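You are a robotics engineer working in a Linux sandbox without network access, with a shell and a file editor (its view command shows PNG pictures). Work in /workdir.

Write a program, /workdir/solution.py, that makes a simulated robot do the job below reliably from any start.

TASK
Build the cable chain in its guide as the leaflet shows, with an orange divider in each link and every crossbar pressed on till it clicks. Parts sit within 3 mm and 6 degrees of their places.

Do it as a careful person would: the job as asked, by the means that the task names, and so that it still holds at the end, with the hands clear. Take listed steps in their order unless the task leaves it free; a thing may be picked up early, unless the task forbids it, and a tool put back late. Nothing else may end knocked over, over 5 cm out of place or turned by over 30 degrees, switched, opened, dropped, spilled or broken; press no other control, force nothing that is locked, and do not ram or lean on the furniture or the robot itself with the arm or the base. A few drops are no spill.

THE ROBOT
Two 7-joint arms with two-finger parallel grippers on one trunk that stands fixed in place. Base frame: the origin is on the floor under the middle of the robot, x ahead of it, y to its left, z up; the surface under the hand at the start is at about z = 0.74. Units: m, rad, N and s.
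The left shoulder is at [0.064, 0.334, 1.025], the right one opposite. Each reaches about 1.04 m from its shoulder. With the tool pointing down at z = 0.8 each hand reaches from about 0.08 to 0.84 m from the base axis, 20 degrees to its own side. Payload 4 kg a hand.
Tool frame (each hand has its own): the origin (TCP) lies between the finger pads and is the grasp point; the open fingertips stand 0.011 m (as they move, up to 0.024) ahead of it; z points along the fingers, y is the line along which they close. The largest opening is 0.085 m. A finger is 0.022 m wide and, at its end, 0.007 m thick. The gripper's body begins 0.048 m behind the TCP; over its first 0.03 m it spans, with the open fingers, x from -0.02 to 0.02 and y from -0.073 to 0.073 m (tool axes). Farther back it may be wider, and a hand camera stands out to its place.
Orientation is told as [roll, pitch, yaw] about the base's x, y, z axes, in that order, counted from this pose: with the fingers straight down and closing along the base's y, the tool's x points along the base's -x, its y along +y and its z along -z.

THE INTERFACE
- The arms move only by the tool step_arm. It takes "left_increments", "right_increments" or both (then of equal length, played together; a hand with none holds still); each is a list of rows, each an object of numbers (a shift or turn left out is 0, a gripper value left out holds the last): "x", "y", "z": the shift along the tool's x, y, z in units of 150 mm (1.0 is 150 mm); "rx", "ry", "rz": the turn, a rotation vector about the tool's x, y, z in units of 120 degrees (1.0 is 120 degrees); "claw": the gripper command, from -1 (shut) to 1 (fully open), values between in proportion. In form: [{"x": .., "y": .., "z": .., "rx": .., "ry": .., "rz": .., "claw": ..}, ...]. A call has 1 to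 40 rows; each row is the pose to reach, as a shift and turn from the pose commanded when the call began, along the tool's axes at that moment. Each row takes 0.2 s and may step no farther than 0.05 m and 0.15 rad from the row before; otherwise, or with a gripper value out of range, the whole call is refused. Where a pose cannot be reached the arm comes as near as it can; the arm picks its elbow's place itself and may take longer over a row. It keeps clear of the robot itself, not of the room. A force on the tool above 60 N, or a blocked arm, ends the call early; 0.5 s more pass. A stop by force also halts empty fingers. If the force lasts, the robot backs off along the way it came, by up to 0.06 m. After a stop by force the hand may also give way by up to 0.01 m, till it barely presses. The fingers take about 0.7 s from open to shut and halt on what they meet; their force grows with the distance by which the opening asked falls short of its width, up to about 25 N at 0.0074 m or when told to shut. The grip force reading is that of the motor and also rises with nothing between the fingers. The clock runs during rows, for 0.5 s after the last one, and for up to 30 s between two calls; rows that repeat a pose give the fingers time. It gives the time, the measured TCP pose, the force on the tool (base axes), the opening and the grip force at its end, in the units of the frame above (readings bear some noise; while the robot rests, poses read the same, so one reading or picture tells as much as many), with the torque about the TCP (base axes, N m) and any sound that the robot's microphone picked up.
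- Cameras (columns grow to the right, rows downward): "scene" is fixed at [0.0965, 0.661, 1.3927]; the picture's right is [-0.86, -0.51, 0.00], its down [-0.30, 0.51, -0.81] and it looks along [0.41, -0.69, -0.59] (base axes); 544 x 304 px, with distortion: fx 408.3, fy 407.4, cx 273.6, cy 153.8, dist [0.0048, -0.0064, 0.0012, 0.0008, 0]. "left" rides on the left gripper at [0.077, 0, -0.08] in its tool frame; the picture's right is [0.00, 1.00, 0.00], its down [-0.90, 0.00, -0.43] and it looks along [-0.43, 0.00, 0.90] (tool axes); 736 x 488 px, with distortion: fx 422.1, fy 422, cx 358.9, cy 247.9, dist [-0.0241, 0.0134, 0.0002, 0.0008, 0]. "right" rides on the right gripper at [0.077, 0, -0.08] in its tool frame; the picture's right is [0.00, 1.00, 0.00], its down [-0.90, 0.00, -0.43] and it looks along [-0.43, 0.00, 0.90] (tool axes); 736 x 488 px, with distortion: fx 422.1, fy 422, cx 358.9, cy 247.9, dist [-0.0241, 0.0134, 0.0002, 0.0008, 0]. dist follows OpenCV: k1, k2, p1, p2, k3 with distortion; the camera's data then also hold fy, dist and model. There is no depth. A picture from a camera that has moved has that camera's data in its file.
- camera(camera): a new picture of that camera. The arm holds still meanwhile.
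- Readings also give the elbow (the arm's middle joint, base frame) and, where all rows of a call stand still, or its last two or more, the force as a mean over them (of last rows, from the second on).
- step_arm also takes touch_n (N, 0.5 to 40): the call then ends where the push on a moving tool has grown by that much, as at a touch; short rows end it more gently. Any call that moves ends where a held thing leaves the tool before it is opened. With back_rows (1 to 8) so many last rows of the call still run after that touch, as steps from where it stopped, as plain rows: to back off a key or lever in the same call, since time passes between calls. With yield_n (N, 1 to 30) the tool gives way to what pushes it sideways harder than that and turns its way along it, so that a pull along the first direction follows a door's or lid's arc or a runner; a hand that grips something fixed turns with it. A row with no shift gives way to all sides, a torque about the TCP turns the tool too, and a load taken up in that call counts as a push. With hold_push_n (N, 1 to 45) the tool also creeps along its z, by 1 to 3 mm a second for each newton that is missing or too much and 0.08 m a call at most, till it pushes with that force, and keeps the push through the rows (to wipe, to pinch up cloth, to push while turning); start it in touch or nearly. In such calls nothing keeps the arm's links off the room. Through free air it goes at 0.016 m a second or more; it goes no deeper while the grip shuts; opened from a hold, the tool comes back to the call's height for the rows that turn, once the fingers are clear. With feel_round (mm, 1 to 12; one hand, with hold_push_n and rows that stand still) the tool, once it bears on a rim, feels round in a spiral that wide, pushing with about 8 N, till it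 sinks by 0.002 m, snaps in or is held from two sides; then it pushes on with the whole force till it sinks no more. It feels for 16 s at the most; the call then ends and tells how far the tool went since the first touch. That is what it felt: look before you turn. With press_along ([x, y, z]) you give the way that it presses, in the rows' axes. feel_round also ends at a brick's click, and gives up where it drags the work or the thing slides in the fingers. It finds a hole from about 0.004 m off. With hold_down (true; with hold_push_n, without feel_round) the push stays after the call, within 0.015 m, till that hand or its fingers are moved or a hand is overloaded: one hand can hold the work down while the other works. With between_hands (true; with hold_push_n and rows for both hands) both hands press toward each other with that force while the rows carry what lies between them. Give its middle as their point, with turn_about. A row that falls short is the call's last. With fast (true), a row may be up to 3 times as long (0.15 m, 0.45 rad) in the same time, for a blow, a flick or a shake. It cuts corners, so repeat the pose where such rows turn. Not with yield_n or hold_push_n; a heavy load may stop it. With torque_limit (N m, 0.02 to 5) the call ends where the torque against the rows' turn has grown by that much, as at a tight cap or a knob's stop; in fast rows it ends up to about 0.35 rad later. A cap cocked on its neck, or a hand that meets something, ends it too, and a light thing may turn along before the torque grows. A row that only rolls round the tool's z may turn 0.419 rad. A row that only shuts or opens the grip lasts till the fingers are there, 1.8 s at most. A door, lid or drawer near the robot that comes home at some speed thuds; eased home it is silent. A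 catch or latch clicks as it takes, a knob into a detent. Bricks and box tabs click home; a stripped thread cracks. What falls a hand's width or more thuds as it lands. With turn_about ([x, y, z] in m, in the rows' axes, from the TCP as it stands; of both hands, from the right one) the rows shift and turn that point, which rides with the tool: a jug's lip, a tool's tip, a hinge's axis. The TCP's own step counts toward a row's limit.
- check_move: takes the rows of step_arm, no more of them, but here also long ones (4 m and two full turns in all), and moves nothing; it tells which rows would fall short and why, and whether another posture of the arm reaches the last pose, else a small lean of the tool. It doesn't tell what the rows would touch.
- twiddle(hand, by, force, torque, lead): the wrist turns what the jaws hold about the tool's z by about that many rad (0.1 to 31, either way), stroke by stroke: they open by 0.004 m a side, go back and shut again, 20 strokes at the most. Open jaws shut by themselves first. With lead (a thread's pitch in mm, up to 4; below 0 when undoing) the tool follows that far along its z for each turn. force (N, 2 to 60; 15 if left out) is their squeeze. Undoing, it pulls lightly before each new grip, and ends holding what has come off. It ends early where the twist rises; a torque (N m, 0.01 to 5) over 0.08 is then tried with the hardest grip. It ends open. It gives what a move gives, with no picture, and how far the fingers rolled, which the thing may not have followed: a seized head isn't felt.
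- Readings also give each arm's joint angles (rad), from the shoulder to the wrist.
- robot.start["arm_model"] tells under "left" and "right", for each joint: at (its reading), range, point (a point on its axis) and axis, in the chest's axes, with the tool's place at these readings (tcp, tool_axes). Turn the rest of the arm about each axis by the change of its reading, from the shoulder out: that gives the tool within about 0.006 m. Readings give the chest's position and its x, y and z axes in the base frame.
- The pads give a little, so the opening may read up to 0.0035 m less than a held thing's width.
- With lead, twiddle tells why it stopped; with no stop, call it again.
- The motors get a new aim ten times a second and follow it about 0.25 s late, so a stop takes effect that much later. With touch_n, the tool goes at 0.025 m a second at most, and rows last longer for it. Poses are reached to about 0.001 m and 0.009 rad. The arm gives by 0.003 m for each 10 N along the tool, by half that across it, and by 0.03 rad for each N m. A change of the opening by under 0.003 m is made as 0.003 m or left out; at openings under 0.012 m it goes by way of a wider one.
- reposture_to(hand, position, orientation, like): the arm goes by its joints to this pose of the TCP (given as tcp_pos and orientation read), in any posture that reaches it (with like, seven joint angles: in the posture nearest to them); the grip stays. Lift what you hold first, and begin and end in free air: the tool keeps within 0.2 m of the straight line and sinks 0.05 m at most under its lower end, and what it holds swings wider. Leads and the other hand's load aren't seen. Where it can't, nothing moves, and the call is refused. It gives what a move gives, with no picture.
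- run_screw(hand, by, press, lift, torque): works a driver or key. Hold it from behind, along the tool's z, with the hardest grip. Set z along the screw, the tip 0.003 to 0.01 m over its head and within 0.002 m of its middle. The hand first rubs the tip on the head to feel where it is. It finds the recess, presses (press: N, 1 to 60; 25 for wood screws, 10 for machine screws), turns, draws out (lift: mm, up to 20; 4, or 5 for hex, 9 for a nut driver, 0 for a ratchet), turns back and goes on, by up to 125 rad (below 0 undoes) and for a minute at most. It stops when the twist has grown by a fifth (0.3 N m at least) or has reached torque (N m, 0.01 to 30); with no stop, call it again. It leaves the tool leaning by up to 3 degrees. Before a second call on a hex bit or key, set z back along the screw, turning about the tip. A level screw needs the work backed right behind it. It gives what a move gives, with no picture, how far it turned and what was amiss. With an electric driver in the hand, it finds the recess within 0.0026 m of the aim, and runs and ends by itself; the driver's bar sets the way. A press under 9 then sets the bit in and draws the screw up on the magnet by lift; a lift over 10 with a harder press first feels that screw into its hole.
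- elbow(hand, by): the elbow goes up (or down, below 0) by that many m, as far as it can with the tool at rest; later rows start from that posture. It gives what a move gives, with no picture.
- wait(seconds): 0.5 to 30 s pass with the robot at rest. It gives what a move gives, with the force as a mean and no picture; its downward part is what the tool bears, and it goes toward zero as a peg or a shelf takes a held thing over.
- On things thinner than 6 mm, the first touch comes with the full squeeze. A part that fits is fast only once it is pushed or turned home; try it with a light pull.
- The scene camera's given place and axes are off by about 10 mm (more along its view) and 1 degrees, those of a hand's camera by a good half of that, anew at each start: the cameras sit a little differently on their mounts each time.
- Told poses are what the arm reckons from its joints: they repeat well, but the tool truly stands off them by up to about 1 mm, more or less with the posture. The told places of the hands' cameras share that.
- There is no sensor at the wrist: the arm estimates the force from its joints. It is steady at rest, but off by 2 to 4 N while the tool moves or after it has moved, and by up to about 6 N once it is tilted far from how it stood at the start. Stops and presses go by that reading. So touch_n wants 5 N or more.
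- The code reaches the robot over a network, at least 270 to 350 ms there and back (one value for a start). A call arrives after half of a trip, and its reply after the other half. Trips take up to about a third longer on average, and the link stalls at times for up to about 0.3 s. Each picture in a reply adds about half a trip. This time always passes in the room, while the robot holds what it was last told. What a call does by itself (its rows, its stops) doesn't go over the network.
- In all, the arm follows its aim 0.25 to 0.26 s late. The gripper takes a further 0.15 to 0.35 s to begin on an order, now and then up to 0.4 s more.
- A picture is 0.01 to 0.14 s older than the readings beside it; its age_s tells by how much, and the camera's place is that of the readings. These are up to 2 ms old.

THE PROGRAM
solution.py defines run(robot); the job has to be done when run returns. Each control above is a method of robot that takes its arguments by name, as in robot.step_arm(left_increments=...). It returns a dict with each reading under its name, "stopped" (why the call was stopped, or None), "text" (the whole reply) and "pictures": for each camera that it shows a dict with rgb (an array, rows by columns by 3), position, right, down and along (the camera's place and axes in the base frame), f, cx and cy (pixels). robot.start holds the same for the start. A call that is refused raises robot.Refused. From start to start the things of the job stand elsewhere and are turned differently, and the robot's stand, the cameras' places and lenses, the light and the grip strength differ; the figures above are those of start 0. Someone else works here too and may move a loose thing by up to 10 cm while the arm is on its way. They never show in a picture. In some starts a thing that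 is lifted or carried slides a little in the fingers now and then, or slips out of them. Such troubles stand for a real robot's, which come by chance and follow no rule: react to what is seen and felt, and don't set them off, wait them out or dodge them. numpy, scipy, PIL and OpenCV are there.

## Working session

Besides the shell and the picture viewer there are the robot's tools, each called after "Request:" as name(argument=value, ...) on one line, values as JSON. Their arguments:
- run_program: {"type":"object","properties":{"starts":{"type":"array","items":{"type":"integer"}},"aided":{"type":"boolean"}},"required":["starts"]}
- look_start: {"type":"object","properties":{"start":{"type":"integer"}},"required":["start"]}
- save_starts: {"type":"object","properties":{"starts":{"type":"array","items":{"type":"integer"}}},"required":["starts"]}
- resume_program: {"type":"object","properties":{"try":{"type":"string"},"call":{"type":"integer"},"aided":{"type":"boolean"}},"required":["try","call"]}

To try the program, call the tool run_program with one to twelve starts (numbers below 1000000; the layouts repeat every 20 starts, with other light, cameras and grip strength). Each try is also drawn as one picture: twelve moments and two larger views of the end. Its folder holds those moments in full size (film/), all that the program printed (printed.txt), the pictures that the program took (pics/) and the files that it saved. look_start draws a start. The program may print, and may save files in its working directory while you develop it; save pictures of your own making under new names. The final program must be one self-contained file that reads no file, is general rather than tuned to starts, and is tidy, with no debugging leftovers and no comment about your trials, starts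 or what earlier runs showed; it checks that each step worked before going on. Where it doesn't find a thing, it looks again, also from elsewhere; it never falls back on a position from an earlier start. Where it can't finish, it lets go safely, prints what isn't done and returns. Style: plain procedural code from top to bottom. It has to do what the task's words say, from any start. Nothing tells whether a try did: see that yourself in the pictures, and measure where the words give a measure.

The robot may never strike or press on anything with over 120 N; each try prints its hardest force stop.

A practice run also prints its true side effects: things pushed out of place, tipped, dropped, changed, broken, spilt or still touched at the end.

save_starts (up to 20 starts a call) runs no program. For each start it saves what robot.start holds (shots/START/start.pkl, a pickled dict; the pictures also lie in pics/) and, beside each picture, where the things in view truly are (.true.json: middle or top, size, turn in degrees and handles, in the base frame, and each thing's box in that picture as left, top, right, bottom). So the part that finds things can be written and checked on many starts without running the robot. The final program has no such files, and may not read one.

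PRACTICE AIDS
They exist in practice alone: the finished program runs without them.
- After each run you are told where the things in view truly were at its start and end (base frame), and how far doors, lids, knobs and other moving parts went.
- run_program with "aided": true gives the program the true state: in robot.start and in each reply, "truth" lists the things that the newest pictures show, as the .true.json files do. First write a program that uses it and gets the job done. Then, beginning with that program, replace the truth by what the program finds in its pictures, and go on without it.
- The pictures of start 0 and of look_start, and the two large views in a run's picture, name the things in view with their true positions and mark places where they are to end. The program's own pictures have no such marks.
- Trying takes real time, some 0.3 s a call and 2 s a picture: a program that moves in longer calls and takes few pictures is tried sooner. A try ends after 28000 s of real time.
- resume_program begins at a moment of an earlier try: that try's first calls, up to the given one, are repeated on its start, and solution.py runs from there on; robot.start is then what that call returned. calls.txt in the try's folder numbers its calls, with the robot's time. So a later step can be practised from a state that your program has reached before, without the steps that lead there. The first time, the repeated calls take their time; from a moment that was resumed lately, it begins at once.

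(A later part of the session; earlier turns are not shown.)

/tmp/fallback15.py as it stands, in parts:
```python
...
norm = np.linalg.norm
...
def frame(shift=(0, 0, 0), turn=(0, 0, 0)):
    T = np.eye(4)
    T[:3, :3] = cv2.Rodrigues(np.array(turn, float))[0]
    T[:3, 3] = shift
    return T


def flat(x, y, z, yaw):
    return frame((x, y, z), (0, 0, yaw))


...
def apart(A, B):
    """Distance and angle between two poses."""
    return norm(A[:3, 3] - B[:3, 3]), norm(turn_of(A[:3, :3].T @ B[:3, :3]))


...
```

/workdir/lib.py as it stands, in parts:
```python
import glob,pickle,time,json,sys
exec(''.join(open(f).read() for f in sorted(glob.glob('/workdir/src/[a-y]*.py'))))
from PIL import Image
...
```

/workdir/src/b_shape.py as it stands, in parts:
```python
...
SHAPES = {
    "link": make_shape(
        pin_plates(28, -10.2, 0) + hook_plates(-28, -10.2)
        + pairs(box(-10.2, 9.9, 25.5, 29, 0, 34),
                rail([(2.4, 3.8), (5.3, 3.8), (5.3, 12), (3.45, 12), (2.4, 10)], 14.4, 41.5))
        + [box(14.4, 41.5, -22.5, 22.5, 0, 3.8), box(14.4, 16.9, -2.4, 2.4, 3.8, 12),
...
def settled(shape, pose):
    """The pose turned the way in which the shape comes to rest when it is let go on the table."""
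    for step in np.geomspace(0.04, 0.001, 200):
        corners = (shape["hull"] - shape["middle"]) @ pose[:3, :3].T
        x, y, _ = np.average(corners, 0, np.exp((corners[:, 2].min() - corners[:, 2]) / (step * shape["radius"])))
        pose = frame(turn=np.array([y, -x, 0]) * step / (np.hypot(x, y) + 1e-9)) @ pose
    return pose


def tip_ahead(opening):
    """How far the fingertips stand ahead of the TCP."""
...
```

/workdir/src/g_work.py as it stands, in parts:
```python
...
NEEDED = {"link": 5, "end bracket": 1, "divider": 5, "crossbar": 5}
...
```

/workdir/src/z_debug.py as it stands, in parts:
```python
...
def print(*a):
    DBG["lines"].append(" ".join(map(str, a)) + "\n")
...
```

Request:
run_program(starts=[40,42,49,53], aided=true)

```text
start 40: the program ran to its end; ended at 851 s after 240 calls; force stops 0; side effects: none; picture: runs/017_start40/film.png
truly, at the start (base frame, m): chain link middle [0.363, 0.195, 0.757], turned 132.0 degrees; divider middle [0.351, -0.282, 0.763], turned -88.0 degrees; chain link middle [0.363, 0.075, 0.757], turned 166.0 degrees; divider middle [0.393, -0.281, 0.763], turned -88.0 degrees; chain link middle [0.375, -0.011, 0.757], turned 175.0 degrees; divider middle [0.435, -0.28, 0.763], turned -88.0 degrees; chain link middle [0.336, -0.105, 0.757], turned 18.0 degrees; divider middle [0.477, -0.279, 0.763], turned -88.0 degrees; chain link middle [0.374, -0.2, 0.757], turned -179.0 degrees; divider middle [0.519, -0.278, 0.763], turned -88.0 degrees; end bracket middle [0.591, 0.291, 0.757], turned 142.0 degrees; crossbar middle [0.273, -0.245, 0.747], turned 1.0 degrees; crossbar middle [0.468, -0.383, 0.747], turned -87.0 degrees; crossbar middle [0.619, -0.299, 0.747], turned 36.0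 degrees; crossbar middle [0.352, -0.397, 0.747], turned -161.0 degrees; crossbar middle [0.586, -0.372, 0.747], turned -111.0 degrees
truly, at the end (base frame, m): chain link middle [0.353, 0.128, 0.772], turned 58.0 degrees; divider middle [0.351, -0.282, 0.763], turned -88.0 degrees; chain link middle [0.363, 0.074, 0.757], turned 166.0 degrees; divider middle [0.393, -0.281, 0.763], turned -88.0 degrees; chain link middle [0.503, 0.112, 0.761], turned -90.0 degrees; divider middle [0.435, -0.28, 0.763], turned -88.0 degrees; chain link middle [0.504, 0.056, 0.761], turned -90.0 degrees; divider middle [0.477, -0.279, 0.763], turned -88.0 degrees; chain link middle [0.504, 0.0, 0.761], turned -90.0 degrees; divider middle [0.519, -0.278, 0.763], turned -88.0 degrees; end bracket middle [0.591, 0.291, 0.757], turned 142.0 degrees; crossbar middle [0.273, -0.245, 0.747], turned 1.0 degrees; crossbar middle [0.468, -0.383, 0.747], turned -87.0 degrees; crossbar middle [0.619, -0.299, 0.747], turned 36.0 degrees; crossbar middle [0.352, -0.397, 0.747], turned -161.0 degrees; crossbar middle [0.586, -0.372, 0.747], turned -111.0 degrees
not found: link
not found: link
link 1: TEST DROP at row 14/33 [0.36 0.13]
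Stopped: no link can be reached.
Not done: link 4, link 5, end bracket 1, divider 1, divider 2, divider 3, divider 4, divider 5, crossbar 1, crossbar 2, crossbar 3, crossbar 4, crossbar 5

start 42: the program ran to its end; ended at 2953 s after 1054 calls; force stops 0; side effects: none; picture: runs/017_start42/film.png
truly, at the start (base frame, m): chain link middle [0.408, 0.205, 0.757], turned -69.0 degrees; divider middle [0.503, -0.316, 0.763], turned -77.0 degrees; chain link middle [0.431, 0.088, 0.757], turned -3.0 degrees; divider middle [0.544, -0.307, 0.763], turned -77.0 degrees; chain link middle [0.436, -0.006, 0.757], turned -176.0 degrees; divider middle [0.585, -0.297, 0.763], turned -77.0 degrees; chain link middle [0.472, -0.095, 0.757], turned 168.0 degrees; divider middle [0.626, -0.287, 0.763], turned -77.0 degrees; chain link middle [0.409, -0.231, 0.757], turned 160.0 degrees; divider middle [0.667, -0.278, 0.763], turned -77.0 degrees; end bracket middle [0.516, 0.18, 0.757], turned 96.0 degrees; crossbar middle [0.399, -0.396, 0.747], turned -137.0 degrees; crossbar middle [0.619, -0.397, 0.747], turned 50.0 degrees; crossbar middle [0.661, -0.201, 0.748], turned -123.0 degrees; crossbar middle [0.771, -0.398, 0.747], turned 103.0 degrees; crossbar middle [0.467, -0.416, 0.747], turned -14.0 degrees
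truly, at the end (base frame, m): chain link middle [0.603, 0.112, 0.761], turned -90.0 degrees; divider middle [0.501, -0.317, 0.763], turned -77.0 degrees; chain link middle [0.603, 0.056, 0.761], turned -90.0 degrees; chain link middle [0.603, 0.001, 0.761], turned -90.0 degrees; divider middle [0.467, -0.1, 0.742], turned -75.0 degrees; chain link middle [0.603, -0.055, 0.761], turned -90.0 degrees; divider middle [0.603, 0.028, 0.763], turned -90.0 degrees; chain link middle [0.603, -0.111, 0.761], turned -90.0 degrees; divider middle [0.603, 0.084, 0.763], turned -90.0 degrees; end bracket middle [0.604, -0.16, 0.761], turned -90.0 degrees; crossbar middle [0.399, -0.396, 0.747], turned -137.0 degrees; crossbar middle [0.619, -0.397, 0.747], turned 50.0 degrees; crossbar middle [0.45, 0.0, 0.747], turned -45.0 degrees; crossbar middle [0.467, -0.416, 0.747], turned -14.0 degrees; oak sample middle [0.458, 0.44, 0.748], turned -4.0 degrees; brown mailer right inner wall middle [0.498, 0.544, 0.741], turned to 0.0 degrees (shut 90.0, open 0.0)
truly, parts that move: brown mailer right inner wall turns from 90 (shut) to 0 (open) degrees: 0 at the start, 0 to 0 on the way, 0 at the end; brown mailer right wall top turns from 90 (shut) to 0 (open) degrees: 0 at the start, 0 to 0 on the way, 0 at the end
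link 1: TEST DROP at row 1/6 [0.5  0.16]
end bracket 1: TEST DROP at row 21/29 [ 0.5  -0.11]
divider 3: TEST DROP at row 2/12 [ 0.51 -0.22]
divider 3: the divider is not in the fingers
Stopped: divider 3 could not be built in.
Not done: divider 3, divider 4, divider 5, crossbar 1, crossbar 2, crossbar 3, crossbar 4, crossbar 5

start 49: the program ran to its end; ended at 2849 s after 1055 calls; force stops 0; side effects: none; picture: runs/017_start49/film.png
truly, at the start (base frame, m): chain link middle [0.45, 0.241, 0.757], turned -37.0 degrees; divider middle [0.463, -0.274, 0.763], turned -88.0 degrees; chain link middle [0.484, 0.08, 0.757], turned 148.0 degrees; divider middle [0.505, -0.273, 0.763], turned -88.0 degrees; chain link middle [0.463, -0.015, 0.757], turned 178.0 degrees; divider middle [0.547, -0.271, 0.763], turned -88.0 degrees; chain link middle [0.397, -0.102, 0.757], turned 170.0 degrees; divider middle [0.589, -0.269, 0.763], turned -88.0 degrees; chain link middle [0.465, -0.202, 0.757], turned 178.0 degrees; divider middle [0.631, -0.268, 0.763], turned -88.0 degrees; end bracket middle [0.702, 0.325, 0.757], turned 167.0 degrees; crossbar middle [0.375, -0.197, 0.747], turned 23.0 degrees; crossbar middle [0.824, -0.412, 0.747], turned 48.0 degrees; crossbar middle [0.486, -0.407, 0.747], turned -62.0 degrees; crossbar middle [0.696, -0.25, 0.747], turned 6.0 degrees; crossbar middle [0.388, -0.35, 0.747], turned -17.0 degrees
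truly, at the end (base frame, m): chain link middle [0.603, 0.112, 0.761], turned -90.0 degrees; divider middle [0.464, -0.274, 0.763], turned -88.0 degrees; chain link middle [0.604, 0.056, 0.761], turned -90.0 degrees; divider middle [0.506, -0.273, 0.763], turned -88.0 degrees; chain link middle [0.604, 0.001, 0.761], turned -90.0 degrees; divider middle [0.449, -0.08, 0.742], turned -43.0 degrees; chain link middle [0.604, -0.055, 0.761], turned -90.0 degrees; divider middle [0.604, 0.028, 0.763], turned -90.0 degrees; chain link middle [0.604, -0.111, 0.761], turned -90.0 degrees; divider middle [0.604, 0.084, 0.763], turned -90.0 degrees; end bracket middle [0.604, -0.161, 0.761], turned -90.0 degrees; crossbar middle [0.375, -0.197, 0.747], turned 23.0 degrees; crossbar middle [0.824, -0.412, 0.747], turned 48.0 degrees; crossbar middle [0.486, -0.407, 0.747], turned -62.0 degrees; crossbar middle [0.696, -0.25, 0.747], turned 6.0 degrees; crossbar middle [0.388, -0.35, 0.747], turned -17.0 degrees
truly, parts that move: brown mailer right inner wall turns from 90 (shut) to 0 (open) degrees: 0 at the start, 0 to 0 on the way, 0 at the end
link 1: TEST DROP at row 1/7 [0.52 0.19]
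end bracket 1: TEST DROP at row 32/41 [ 0.51 -0.09]
divider 1: the right arm was stopped: stopped in row 5 (right hand): the held thing left the tool; the commanded pose is now the measured one
divider 3: TEST DROP at row 1/10 [ 0.5  -0.18]
Stopped: divider 3 could not be built in.
Not done: divider 3, divider 4, divider 5, crossbar 1, crossbar 2, crossbar 3, crossbar 4, crossbar 5

start 53: the program ran to its end; ended at 2899 s after 1100 calls; force stops 0; side effects: none; picture: runs/017_start53/film.png
truly, at the start (base frame, m): chain link middle [0.408, 0.174, 0.757], turned 173.0 degrees; divider middle [0.499, -0.289, 0.763], turned -86.0 degrees; chain link middle [0.522, 0.108, 0.757], turned 54.0 degrees; divider middle [0.54, -0.286, 0.763], turned -86.0 degrees; chain link middle [0.416, -0.011, 0.757], turned -150.0 degrees; divider middle [0.582, -0.283, 0.763], turned -86.0 degrees; chain link middle [0.427, -0.117, 0.757], turned -17.0 degrees; divider middle [0.624, -0.281, 0.763], turned -86.0 degrees; chain link middle [0.403, -0.21, 0.757], turned -178.0 degrees; divider middle [0.666, -0.278, 0.763], turned -86.0 degrees; end bracket middle [0.477, 0.281, 0.757], turned -26.0 degrees; crossbar middle [0.585, -0.43, 0.747], turned 27.0 degrees; crossbar middle [0.782, -0.368, 0.747], turned 154.0 degrees; crossbar middle [0.694, -0.379, 0.747], turned -13.0 degrees; crossbar middle [0.511, -0.408, 0.747], turned -176.0 degrees; crossbar middle [0.71, -0.143, 0.747], turned -10.0 degrees
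truly, at the end (base frame, m): chain link middle [0.603, 0.112, 0.761], turned -90.0 degrees; divider middle [0.496, -0.289, 0.763], turned -86.0 degrees; chain link middle [0.602, 0.056, 0.761], turned -90.0 degrees; divider middle [0.538, -0.286, 0.763], turned -87.0 degrees; chain link middle [0.602, 0.0, 0.761], turned -90.0 degrees; chain link middle [0.603, -0.056, 0.761], turned -90.0 degrees; divider middle [0.468, -0.081, 0.742], turned -24.0 degrees; chain link middle [0.603, -0.112, 0.761], turned -90.0 degrees; divider middle [0.602, 0.084, 0.763], turned -90.0 degrees; end bracket middle [0.603, -0.161, 0.761], turned -90.0 degrees; crossbar middle [0.585, -0.43, 0.747], turned 27.0 degrees; crossbar middle [0.782, -0.368, 0.747], turned 154.0 degrees; crossbar middle [0.694, -0.379, 0.747], turned -13.0 degrees; crossbar middle [0.511, -0.408, 0.747], turned -176.0 degrees; crossbar middle [0.71, -0.143, 0.747], turned -10.0 degrees; oak sample middle [0.458, 0.44, 0.748], turned -4.0 degrees
truly, parts that move: brown mailer right inner wall turns from 90 (shut) to 0 (open) degrees: 0 at the start, 0 to 0 on the way, 0 at the end; brown mailer right wall top turns from 90 (shut) to 0 (open) degrees: 0 at the start, 0 to 0 on the way, 0 at the end; brown mailer right outer wall turns from 90 (shut) to 0 (open) degrees: -0 at the start, -0 to -0 on the way, -0 at the end
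link 5: the link does not go in
link 5: TEST DROP at row 0/16 [ 0.46 -0.16]
end bracket 1: TEST DROP at row 6/15 [0.47 0.  ]
divider 2: the divider does not go in
divider 2: TEST DROP at row 2/14 [ 0.51 -0.24]
Stopped: divider 2 could not be built in.
Not done: divider 2, divider 3, divider 4, divider 5, crossbar 1, crossbar 2, crossbar 3, crossbar 4, crossbar 5
```

```bash
cd /workdir; python - <<'E'
s=open('src/b_shape.py').read()
a=s.index('    for step in np.geomspace(0.04'); b=s.index('    return pose\n\n\ndef tip_ahead')
s=s[:a]+'''    ways = np.array([(0, 0, 0)] + [(np.cos(a), np.sin(a), 0) for a in np.radians(np.arange(360))])
    for step in (0.02, 0.005, 0.001):
        ups = Rotation.from_rotvec(step * ways).as_matrix()[:, 2]
        while best := (ups @ pose[:3, :3] @ (shape["hull"] - shape["middle"]).T).min(1).argmax():
            pose = frame(turn=step * ways[best]) @ pose
'''+s[b:]
open('src/b_shape.py','w').write(s)
import sys; sys.path.insert(0,'/workdir')
from lib import *
for kind in NEEDED:
    sh=SHAPES[kind]; rests=[]
    for R in Rotation.random(150,random_state=1).as_matrix():
        T=np.eye(4); T[:3,:3]=R; T=settled(sh,T)
        m=[r for r in rests if norm(r[0][2,:3]-T[2,:3])<0.03]
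        if m: m[0][1]+=1
        else: rests.append([T,1])
    print(kind,[(n,T[2,:3].round(2).tolist()) for T,n in sorted(rests,key=lambda r:-r[1])], [round(float(apart(settled(sh,flat(0,0,0,1)@frame(turn=(a,0,0))),flat(0,0,0,1))[1]),3) for a in (0,0.05,0.1)])
E
f(){ grep -v "^   feel\|^   seat\|held\|spot True" runs/017_start$1/full.txt | cut -c1-170; }; f 40 | head -50; f 42 | head -70 | tail -62
```

```text
link [(55, [-0.0, 0.0, 1.0]), (40, [-0.0, -0.0, -1.0]), (27, [0.0, -1.0, 0.0]), (17, [-0.0, 1.0, 0.0]), (5, [-0.99, -0.0, 0.15]), (4, [-0.99, -0.0, -0.16]), (2, [0.99, -0.0, -0.13])] [0.0, 0.0, 0.0]
end bracket [(60, [-0.0, 0.0, 1.0]), (40, [-0.64, 0.0, -0.77]), (19, [-0.0, -1.0, -0.0]), (18, [-0.0, 0.0, -1.0]), (13, [-0.0, 1.0, 0.0])] [0.0, 0.0, 0.0]
divider [(67, [0.0, -1.0, -0.0]), (57, [0.0, 1.0, 0.0]), (12, [1.0, -0.0, -0.0]), (8, [0.0, -0.0, 1.0]), (4, [-1.0, -0.0, -0.0]), (2, [0.0, 0.0, -1.0])] [0.0, 0.0, 0.0]
crossbar [(53, [-0.0, 0.0, -1.0]), (34, [-0.0, 0.0, 1.0]), (32, [1.0, 0.0, 0.1]), (31, [-1.0, -0.0, 0.1])] [0.0, 0.0, 0.0]
stock ends at 11 missing ['link'] wall -0.485
  #11 anyhow link 11v 0.51 [0.363, 0.077, 0.757] tilt 0 true off [-0.17  2.28  0.01] tilt 0
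  #11 anyhow link 11v 0.17 [0.222, -0.416, 0.779] tilt 49 true off [-152.08 -215.93   21.57] tilt 0
  #11 anyhow link 11v 0.31 [0.904, 0.029, 0.776] tilt 39 true off [529.48  40.18  19.16] tilt 0
  #11 anyhow link 11v 0.30 [0.219, -0.119, 0.776] tilt 134 true off [-117.2   -13.98   19.45] tilt 0
  #11 anyhow link 11v 0.37 [0.215, -0.177, 0.773] tilt 46 true off [-120.56  -71.95   16.19] tilt 0
  #15 anyhow link 4v 0.29 [0.364, 0.075, 0.757] tilt 0 true off [0.75 0.38 0.02] tilt 0
  #19 anyhow link 4v 0.21 [0.151, -0.212, 0.772] tilt 100 true off [-146.53  -95.63   14.98] tilt 0
not found: link
stock ends at 30 missing ['link', 'link'] wall -0.485
  #30 anyhow link 11v 0.49 [0.363, 0.077, 0.757] tilt 0 true off [-0.07  2.15  0.  ] tilt 0
  #30 anyhow link 11v 0.64 [0.297, -0.115, 0.757] tilt 0 true off [-0.58  0.56  0.01] tilt 0
  #30 anyhow link 11v 0.17 [0.197, -0.448, 0.77] tilt 81 true off [-176.62 -248.27   12.59] tilt 0
  #30 anyhow link 11v 0.19 [0.915, -0.346, 0.784] tilt 42 true off [ 540.94 -146.36   26.64] tilt 0
  #34 anyhow link 4v 0.68 [0.298, -0.116, 0.757] tilt 0 true off [ 0.25 -0.3   0.01] tilt 0
  #34 anyhow link 11v 0.49 [0.363, 0.077, 0.757] tilt 0 true off [-0.07  2.15  0.  ] tilt 0
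  #34 anyhow link 11v 0.17 [0.197, -0.448, 0.77] tilt 81 true off [-176.62 -248.27   12.59] tilt 0
  #34 anyhow link 11v 0.19 [0.915, -0.346, 0.784] tilt 42 true off [ 540.94 -146.36   26.64] tilt 0
  #38 anyhow link 4v 0.30 [0.364, 0.075, 0.757] tilt 0 true off [0.69 0.27 0.02] tilt 0
not found: link
stock ends at 49 missing ['link'] wall -0.485
  #49 anyhow link 11v 0.48 [0.363, 0.077, 0.757] tilt 0 true off [0.08 2.19 0.01] tilt 0
  #49 anyhow link 11v 0.16 [0.913, 0.461, 0.786] tilt 69 true off [549.83 266.21  29.5 ] tilt 0
  #49 anyhow link 11v 0.76 [0.927, -0.435, 0.76] tilt 3 true off [ 553.22 -235.49    2.7 ] tilt 0
  #49 anyhow link 11v 0.17 [0.206, -0.441, 0.78] tilt 78 true off [-168.01 -241.13   23.29] tilt 0
  #49 anyhow link 11v 0.18 [0.491, 0.406, 0.773] tilt 49 true off [128.39 211.43  15.69] tilt 0
== t527 link at [0.36 0.19] left lean 0 build
link 1: TEST DROP at row 14/33 [0.36 0.13]
stock ends at 61 missing ['link', 'link'] wall -0.485
  #61 anyhow link 11v 0.54 [0.352, 0.13, 0.771] tilt 36 true off [-1.21  2.26 -1.41] tilt 36
  #61 anyhow link 11v 0.35 [0.215, -0.416, 0.773] tilt 46 true off [-159.4  -215.99   15.54] tilt 0
  #61 anyhow link 11v 0.32 [0.913, 0.027, 0.778] tilt 40 true off [538.04  37.98  21.16] tilt 0
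  #61 anyhow link 11v 0.79 [0.89, -0.134, 0.789] tilt 80 true off [516.15  66.25  32.42] tilt 0
  #61 anyhow link 11v 0.31 [0.219, -0.134, 0.773] tilt 128 true off [-79.41 -17.8   15.64] tilt 0
  #61 anyhow link 11v 0.54 [0.352, 0.13, 0.771] tilt 36 true off [-1.21  2.26 -1.41] tilt 36
  #61 anyhow link 11v 0.35 [0.215, -0.416, 0.773] tilt 46 true off [-159.4  -215.99   15.54] tilt 0
  #61 anyhow link 11v 0.32 [0.913, 0.027, 0.778] tilt 40 true off [538.04  37.98  21.16] tilt 0
  #61 anyhow link 11v 0.80 [0.918, -0.124, 0.785] tilt 80 true off [544.02  75.77  28.38] tilt 0
  #61 anyhow link 11v 0.31 [0.219, -0.134, 0.773] tilt 128 true off [-79.41 -17.8   15.64] tilt 0
== t717 link at [ 0.37 -0.01] left lean 0 build
  #64 seated 0.58 [-0.35  0.22 -0.67  0.06 -0.15  0.02]
== t763 link at [ 0.3  -0.12] left lean 0 build
  #67 seated 0.56 [ 0.52  0.31  0.23  0.07 -0.42 -0.03]
== t809 link at [ 0.37 -0.2 ] right lean -0 build
  #70 seated 0.58 [ 0.01  0.33  0.05 -0.04  0.06 -0.22]
Stopped: no link can be reached.
Not done: link 4, link 5, end bracket 1, divider 1, divider 2, divider 3, divider 4, divider 5, crossbar 1, crossbar 2, crossbar 3, crossbar 4, crossbar 5
  #30 seated 0.60 [-0.25  0.25 -0.29  0.01  0.14 -0.02]
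== t289 link at [0.43 0.09] left lean 0 build
  #33 seated 0.60 [0.14 0.01 0.16 0.09 0.18 0.03]
== t325 link at [ 0.43 -0.01] left lean 0 build
  #36 seated 0.61 [-0.07 -0.11  0.2   0.04  0.19 -0.11]
== t365 link at [ 0.47 -0.09] right lean 0 build
  #39 seated 0.58 [0.03 0.75 0.17 0.17 0.2  0.02]
== t441 link at [ 0.41 -0.23] right lean 0 build
  #42 seated 0.58 [-0.31  0.21  0.34  0.12 -0.04  0.19]
== t487 end bracket at [0.51 0.18] right lean -8 build
end bracket 1: TEST DROP at row 21/29 [ 0.5  -0.11]
stock ends at 54 missing ['end bracket'] wall -0.485
  #54 anyhow end bracket 11v 0.66 [0.488, -0.049, 0.757] tilt 0 true off [-0.38  0.74  0.01] tilt 0
  #54 anyhow end bracket 11v 0.34 [0.833, -0.234, 0.773] tilt 104 true off [ 344.85 -183.9    15.9 ] tilt 0
  #54 anyhow end bracket 11v 0.34 [0.475, 0.437, 0.758] tilt 174 true off [-12.92 486.78   0.75] tilt 0
  #54 anyhow end bracket 11v 0.20 [0.622, 0.453, 0.754] tilt 167 true off [134.36 503.43  -3.16] tilt 0
  #54 anyhow end bracket 11v 0.21 [0.307, -0.444, 0.761] tilt 149 true off [-180.7  -394.06    4.32] tilt 0
  #54 anyhow end bracket 11v 0.27 [0.831, -0.508, 0.765] tilt 14 true off [ 343.1  -457.75    7.71] tilt 0
  #58 anyhow end bracket 4v 0.61 [0.488, -0.05, 0.757] tilt 0 true off [-0.13  0.05  0.  ] tilt 0
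== t641 end bracket at [ 0.49 -0.05] right lean -0 build
  #61 seated 0.67 [-0.68 -0.58 -0.92  0.08  0.34 -0.09]
== t689 divider at [ 0.67 -0.28] right lean -8 build
  #64 seated 0.75 [-0.41  0.67  1.46  0.14  0.06  0.11]
== t730 divider at [ 0.63 -0.29] right lean 0 build
  #67 seated 0.77 [-1.11 -0.32  1.43  0.3  -0.05  0.46]
== t765 divider at [ 0.58 -0.3 ] right lean -0 build
divider 3: TEST DROP at row 2/12 [ 0.51 -0.22]
stock ends at 79 missing ['divider', 'crossbar'] wall -0.485
  #79 anyhow divider 11v 0.26 [0.513, -0.281, 0.753] tilt 33 true off [ 4.12  1.93 10.86] tilt 90
  #83 anyhow divider 4v 0.84 [0.509, -0.283, 0.742] tilt 90 true off [ 0.02 -0.06  0.02] tilt 90
   chamfer: tilt 90 z-axis [-0.96 -0.28 -0.  ]
  #83 anyhow crossbar 11v 0.65 [0.605, -0.218, 0.75] tilt 172 true off [-0.3   0.42 -0.57] tilt 172
  #83 anyhow crossbar 11v 0.34 [0.444, -0.488, 0.752] tilt 109 true off [-23.26 -72.09   4.61] tilt 0
  #87 anyhow crossbar 4v 0.57 [0.605, -0.218, 0.752] tilt 172 true off [-0.34  0.05  1.41] tilt 172
== t932 crossbar at [ 0.6  -0.22] right lean 32 turn w58 tilt 172>85 lean>-57 to [ 0.44 -0.07]
   grip 0.0581
stock ends at 99 missing ['divider', 'crossbar'] wall -0.485
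  #99 anyhow divider 11v 0.32 [0.506, -0.285, 0.752] tilt 138 true off [-3.22 -1.61  9.62] tilt 90
  #103 anyhow divider 4v 0.85 [0.509, -0.283, 0.742] tilt 90 true off [-0.11  0.11  0.02] tilt 90
   chamfer: tilt 90 z-axis [-0.96 -0.28  0.  ]
  #103 anyhow crossbar 11v 0.63 [0.449, -0.078, 0.749] tilt 86 true off [-0.85  1.2  -0.24] tilt 90
  #103 anyhow crossbar 11v 0.17 [0.602, -0.194, 0.756] tilt 129 true off [ 152.47 -114.54    6.76] tilt 90
  #103 anyhow crossbar 11v 0.31 [0.446, -0.489, 0.753] tilt 116 true off [-20.53 -72.92   5.69] tilt 0
  #107 anyhow crossbar 4v 0.63 [0.45, -0.079, 0.749] tilt 85 true off [-0.23  0.38 -0.28] tilt 90
== t1156 crossbar at [ 0.44 -0.07] right lean -40 turn w58 tilt 85>0 lean>45 to [ 0.45 -0.  ]
   grip 0.0581
stock ends at 119 missing ['divider', 'crossbar'] wall -0.485
  #119 anyhow divider 11v 0.22 [0.508, -0.276, 0.752] tilt 93 true off [-0.81  6.98  9.69] tilt 90
  #123 anyhow divider 4v 0.84 [0.509, -0.283, 0.742] tilt 90 true off [ 0.02 -0.02  0.02] tilt 90
   chamfer: tilt 90 z-axis [-0.96 -0.27 -0.  ]
  #123 anyhow crossbar 11v 0.80 [0.449, 0.001, 0.747] tilt 0 true off [-1.22  1.33  0.  ] tilt 0
  #123 anyhow crossbar 11v 0.18 [0.609, -0.192, 0.758] tilt 159 true off [ -9.74 205.06  10.51] tilt 0
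  #123 anyhow crossbar 11v 0.32 [0.459, -0.492, 0.749] tilt 110 true off [ -7.57 -76.44   1.81] tilt 0
  #127 anyhow crossbar 4v 0.82 [0.449, 0.001, 0.747] tilt 0 true off [-1.01  1.27  0.01] tilt 0
== t1352 divider at [ 0.52 -0.28] right lean -0 move w29 tilt 90>90 lean>-0 to [ 0.48 -0.1 ]
   grip 0.0292
stock ends at 139 missing ['divider'] wall -0.485
  #139 anyhow divider 11v 0.81 [0.47, -0.1, 0.742] tilt 90 true off [-0.34  0.6   0.  ] tilt 90
  #143 anyhow divider 4v 0.88 [0.47, -0.101, 0.742] tilt 90 true off [-0.1   0.09  0.01] tilt 90
   chamfer: tilt 90 z-axis [-0.96 -0.27  0.  ]
== t1497 divider at [ 0.48 -0.1 ] right lean -0 move w20 tilt 90>90 lean>0 to [ 0.48 -0.1 ]
   grip 0.0201
```

```bash
cd /workdir && ls && cat mk.sh && wc -l src/*.py && cat src/z_debug.py
```

```text
base.py
dims.py
e1.py
g1.pkl
g1.py
g2.pkl
g2.py
g3.py
g4.pkl
g4.py
g5.py
g6.py
k1.py
lib.py
mk.sh
mkexp.py
mont.py
mounts.pkl
pads.pkl
pics
runs
shots
solution.py
src
start0
t1.py
t2.py
t3.py
t4.py
t5.py
t6.py
top.py
tr.py
v
vis0.py
worlds.pkl
x_survey.py
#!/bin/bash
cd /workdir
if [ "$1" = final ]; then cat src/[a-y]*.py > solution.py; else cat src/[a-z]*.py > solution.py; fi
python -c "import ast;ast.parse(open('solution.py').read())" && wc -l solution.py
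  106 src/a_geom.py
  160 src/b_shape.py
  341 src/c_see.py
  118 src/c_stray.py
   58 src/d_arm.py
   75 src/e_move.py
  311 src/f_plan.py
  395 src/g_work.py
  102 src/z_debug.py
 1666 total


# ================= development logging
import pickle, time, traceback
np.set_printoptions(precision=2, suppress=True, linewidth=200)
DBG = {"n": 0, "log": [], "truth": None}
_names = {'chain link': 'link', 'end bracket': 'end bracket', 'crossbar': 'crossbar', 'divider': 'divider', 'divider rest': 'rack'}
DBG["lines"] = []
def print(*a):
    DBG["lines"].append(" ".join(map(str, a)) + "\n")
def six(A, B):
    D = inv(A) @ B
    return np.r_[D[:3, 3] * 1000, np.degrees(turn_of(D))]
def _now(cell): return cell["reply"]["time_s"]
def take_picture(cell, hand):
    r = cell["robot"].camera(camera=hand)
    DBG["n"] += 1; DBG["truth"] = r.get("truth")
    p = r["pictures"][hand]
    DBG["last"] = dict(pic=p, hand=hand, opening=reading(cell, hand, "opening"), mount=cell["mounts"].get(hand), truth=r.get("truth"), n=DBG["n"], t=_now(cell),
        things=[(t["kind"], t["pose"].copy(), t["built"]) for t in cell["things"]], notes=[], bounds=(cell["edge"], cell["wall"]))
    DBG["log"].append(DBG["last"])
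    return p
def _wrap(name, after):
    f = globals()[name]
    def g(*a, **k):
        r = f(*a, **k); after(r, *a, **k); return r
    globals()[name] = g
def _plan(r, cell, *a):
    if r:
        g = r["grasp"]["pose"]
        print(f'== t{_now(cell):.0f} {r["part"]["kind"]} at {r["part"]["pose"][:2, 3]} {r["hand"]} lean {np.degrees(np.arcsin(-r["part"]["pose"][2, :3] @ g[:3, 0])):.0f} {r["way"]}' + ("" if r["way"] == "build" else f' w{r["grasp"]["width"]*1000:.0f} tilt {np.degrees(tilt_of(r["part"]["pose"])):.0f}>{np.degrees(tilt_of(r["goal"])):.0f} lean>{np.degrees(np.arcsin(-r["goal"][2, :3] @ g[:3, 0])):.0f} to {r["goal"][:2, 3]}'))
_wrap("plan_step", _plan)
_spot = spot
def spot(cell, view, item, *a):
    P = item["pose"].copy(); r = _spot(cell, view, item, *a)
    print(f'  #{DBG["n"]} spot', r, six(P, item["pose"])[[0, 1, 5]], round(support([view], item, cell["things"]), 2))
    DBG["last"]["notes"].append(("spot", item["kind"], item["pose"].copy()))
    return r
_spot0 = spot
def _hand(r, cell, step, view):
    print(f'  #{DBG["n"]} held', six(view["tool"] @ inv(step["grasp"]["pose"]), r["pose"]), round(support([view], r), 2), reading(cell, step["hand"], "opening"))
    DBG["last"]["notes"].append(("held", r["kind"], r["pose"].copy(), step["grasp"]["pose"]))
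_wrap("in_hand", _hand)
def _seat(r, cell, view, kind, number, others):
    print('   seat', six(slot_pose(cell["things"][0]["pose"], kind, number), r))
    DBG["last"]["notes"].append(("seat", kind, r.copy(), number))
_wrap("seat_seen", _seat)
def _feel(r, cell, hand, goal, force, *a):
    print(f'   feel {force} short {r*1000:.1f} off', (measured(cell, hand) - goal)[:2, 3] * 1000, 'F', reading(cell, hand, "contact_force"), "stop" if cell["reply"]["stopped"] else "", cell["reply"].get("heard") or "")
_wrap("feel_to", _feel)
_wrap("take_stock", lambda r, cell, views: print("stock ends at", DBG["n"], "missing", missing(cell), "wall", round(cell["wall"], 3)))
def _truth(kind, p):
    T = [t for d in DBG["log"][-11:] for t in d["truth"] or [] if _names.get(t["name"]) == kind][::-1]
    t = min(T, key=lambda t: norm(np.array(t["centre"]) - p), default=None)
    return "" if t is None else f'true off {(p - t["centre"]) * 1000} tilt {t["tilt"]}'
def _any(r, views, kind, spot, known):
    it = r[1]; p = place(it["pose"], (it["shape"]["low"] + it["shape"]["high"]) / 2)
    if r[0] > 0.15: print(f'  #{DBG["n"]} anyhow {kind} {len(views)}v {r[0]:.2f} {p.round(3).tolist()} tilt {np.degrees(tilt_of(it["pose"])):.0f}', _truth(kind, p))
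    if len(views) < 6: DBG["last"]["notes"].append(("hunt", kind, it["pose"].copy(), len(views)))
_wrap("pose_anyhow", _any)
_wrap("chamfer_up", lambda r, views, it, others: print(f'   chamfer: tilt {np.degrees(tilt_of(it["pose"])):.0f} z-axis {it["pose"][:3, 2]}'))
_locate = locate
def locate(views, item, *a, **k):
    P = item["pose"].copy(); r = _locate(views, item, *a, **k); DBG["loc"] = (r, six(P, item["pose"]), item); return r
_check = check_seated
def check_seated(cell, hand, kind, seat):
    try: _check(cell, hand, kind, seat)
    finally:
        print(f'  #{DBG["n"]} seated {DBG["loc"][0]:.2f}', DBG["loc"][1]); DBG["last"]["notes"].append(("seated", kind, DBG["loc"][2]["pose"].copy()))
_wrap("grip", lambda r, cell, hand, o: print("   grip", reading(cell, hand, "opening")) if o == 0 and DBG["step"]["way"] != "build" else 0)
DROP = {"link": 0.25, "end bracket": 0.7, "divider": 0.5, "crossbar": 0.5}
DBG["rng"] = np.random.default_rng(int(time.time()))
_travel = travel
def travel(cell, hand, poses, opening=None):
    step = DBG.get("step")
    if step and poses is step["carry"] and step["way"] == "build" and not DBG.get("dropped") and DBG["rng"].random() < DROP.get(step["part"]["kind"], 0):
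        k = int(DBG["rng"].integers(0, len(poses) - 4)) if len(poses) > 5 else 0
        DBG["dropped"] = True
        if k > 8: _travel(cell, hand, poses[:k - 8])
        part = poses[max(0, k - 8):k + 2]
        begin, rows = cell["aim"][hand], []
        for i, T in enumerate(part):
            local = inv(begin) @ T
            rows.append(dict(zip(("x", "y", "z", "rx", "ry", "rz"), np.r_[local[:3, 3] / 0.15, turn_of(local) / np.radians(120)].tolist())))
            if i >= len(part) - 4: rows[-1]["claw"] = 2 * (step["grasp"]["width"] + 0.02) / WIDEST - 1
        cell["reply"] = cell["robot"].step_arm(**{f"{hand}_increments": rows}); cell["aim"][hand] = part[-1]
        raise Trouble(f"TEST DROP at row {k}/{len(poses)} {part[-1][:2, 3]}")
    return _travel(cell, hand, poses, opening)
_wrap("plan_step", lambda r, *a: DBG.update(step=r))
_wrap("install", lambda r, *a: DBG.update(dropped=False))
_run = run
def run(robot):
    try:
        _run(robot)
    except Exception:
        print(traceback.format_exc()[-400:])
    import builtins
    open("full.txt", "w").write("".join(DBG["lines"]))
    builtins.print("".join(l for l in DBG["lines"] if not l.startswith((" ", "==", "stock")))[-700:])
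    for d in DBG["log"]:
        d["pic"] = dict(d["pic"], rgb=np.asarray(d["pic"]["rgb"], np.uint8))
    pickle.dump(DBG["log"], open("log.pkl", "wb"))
```

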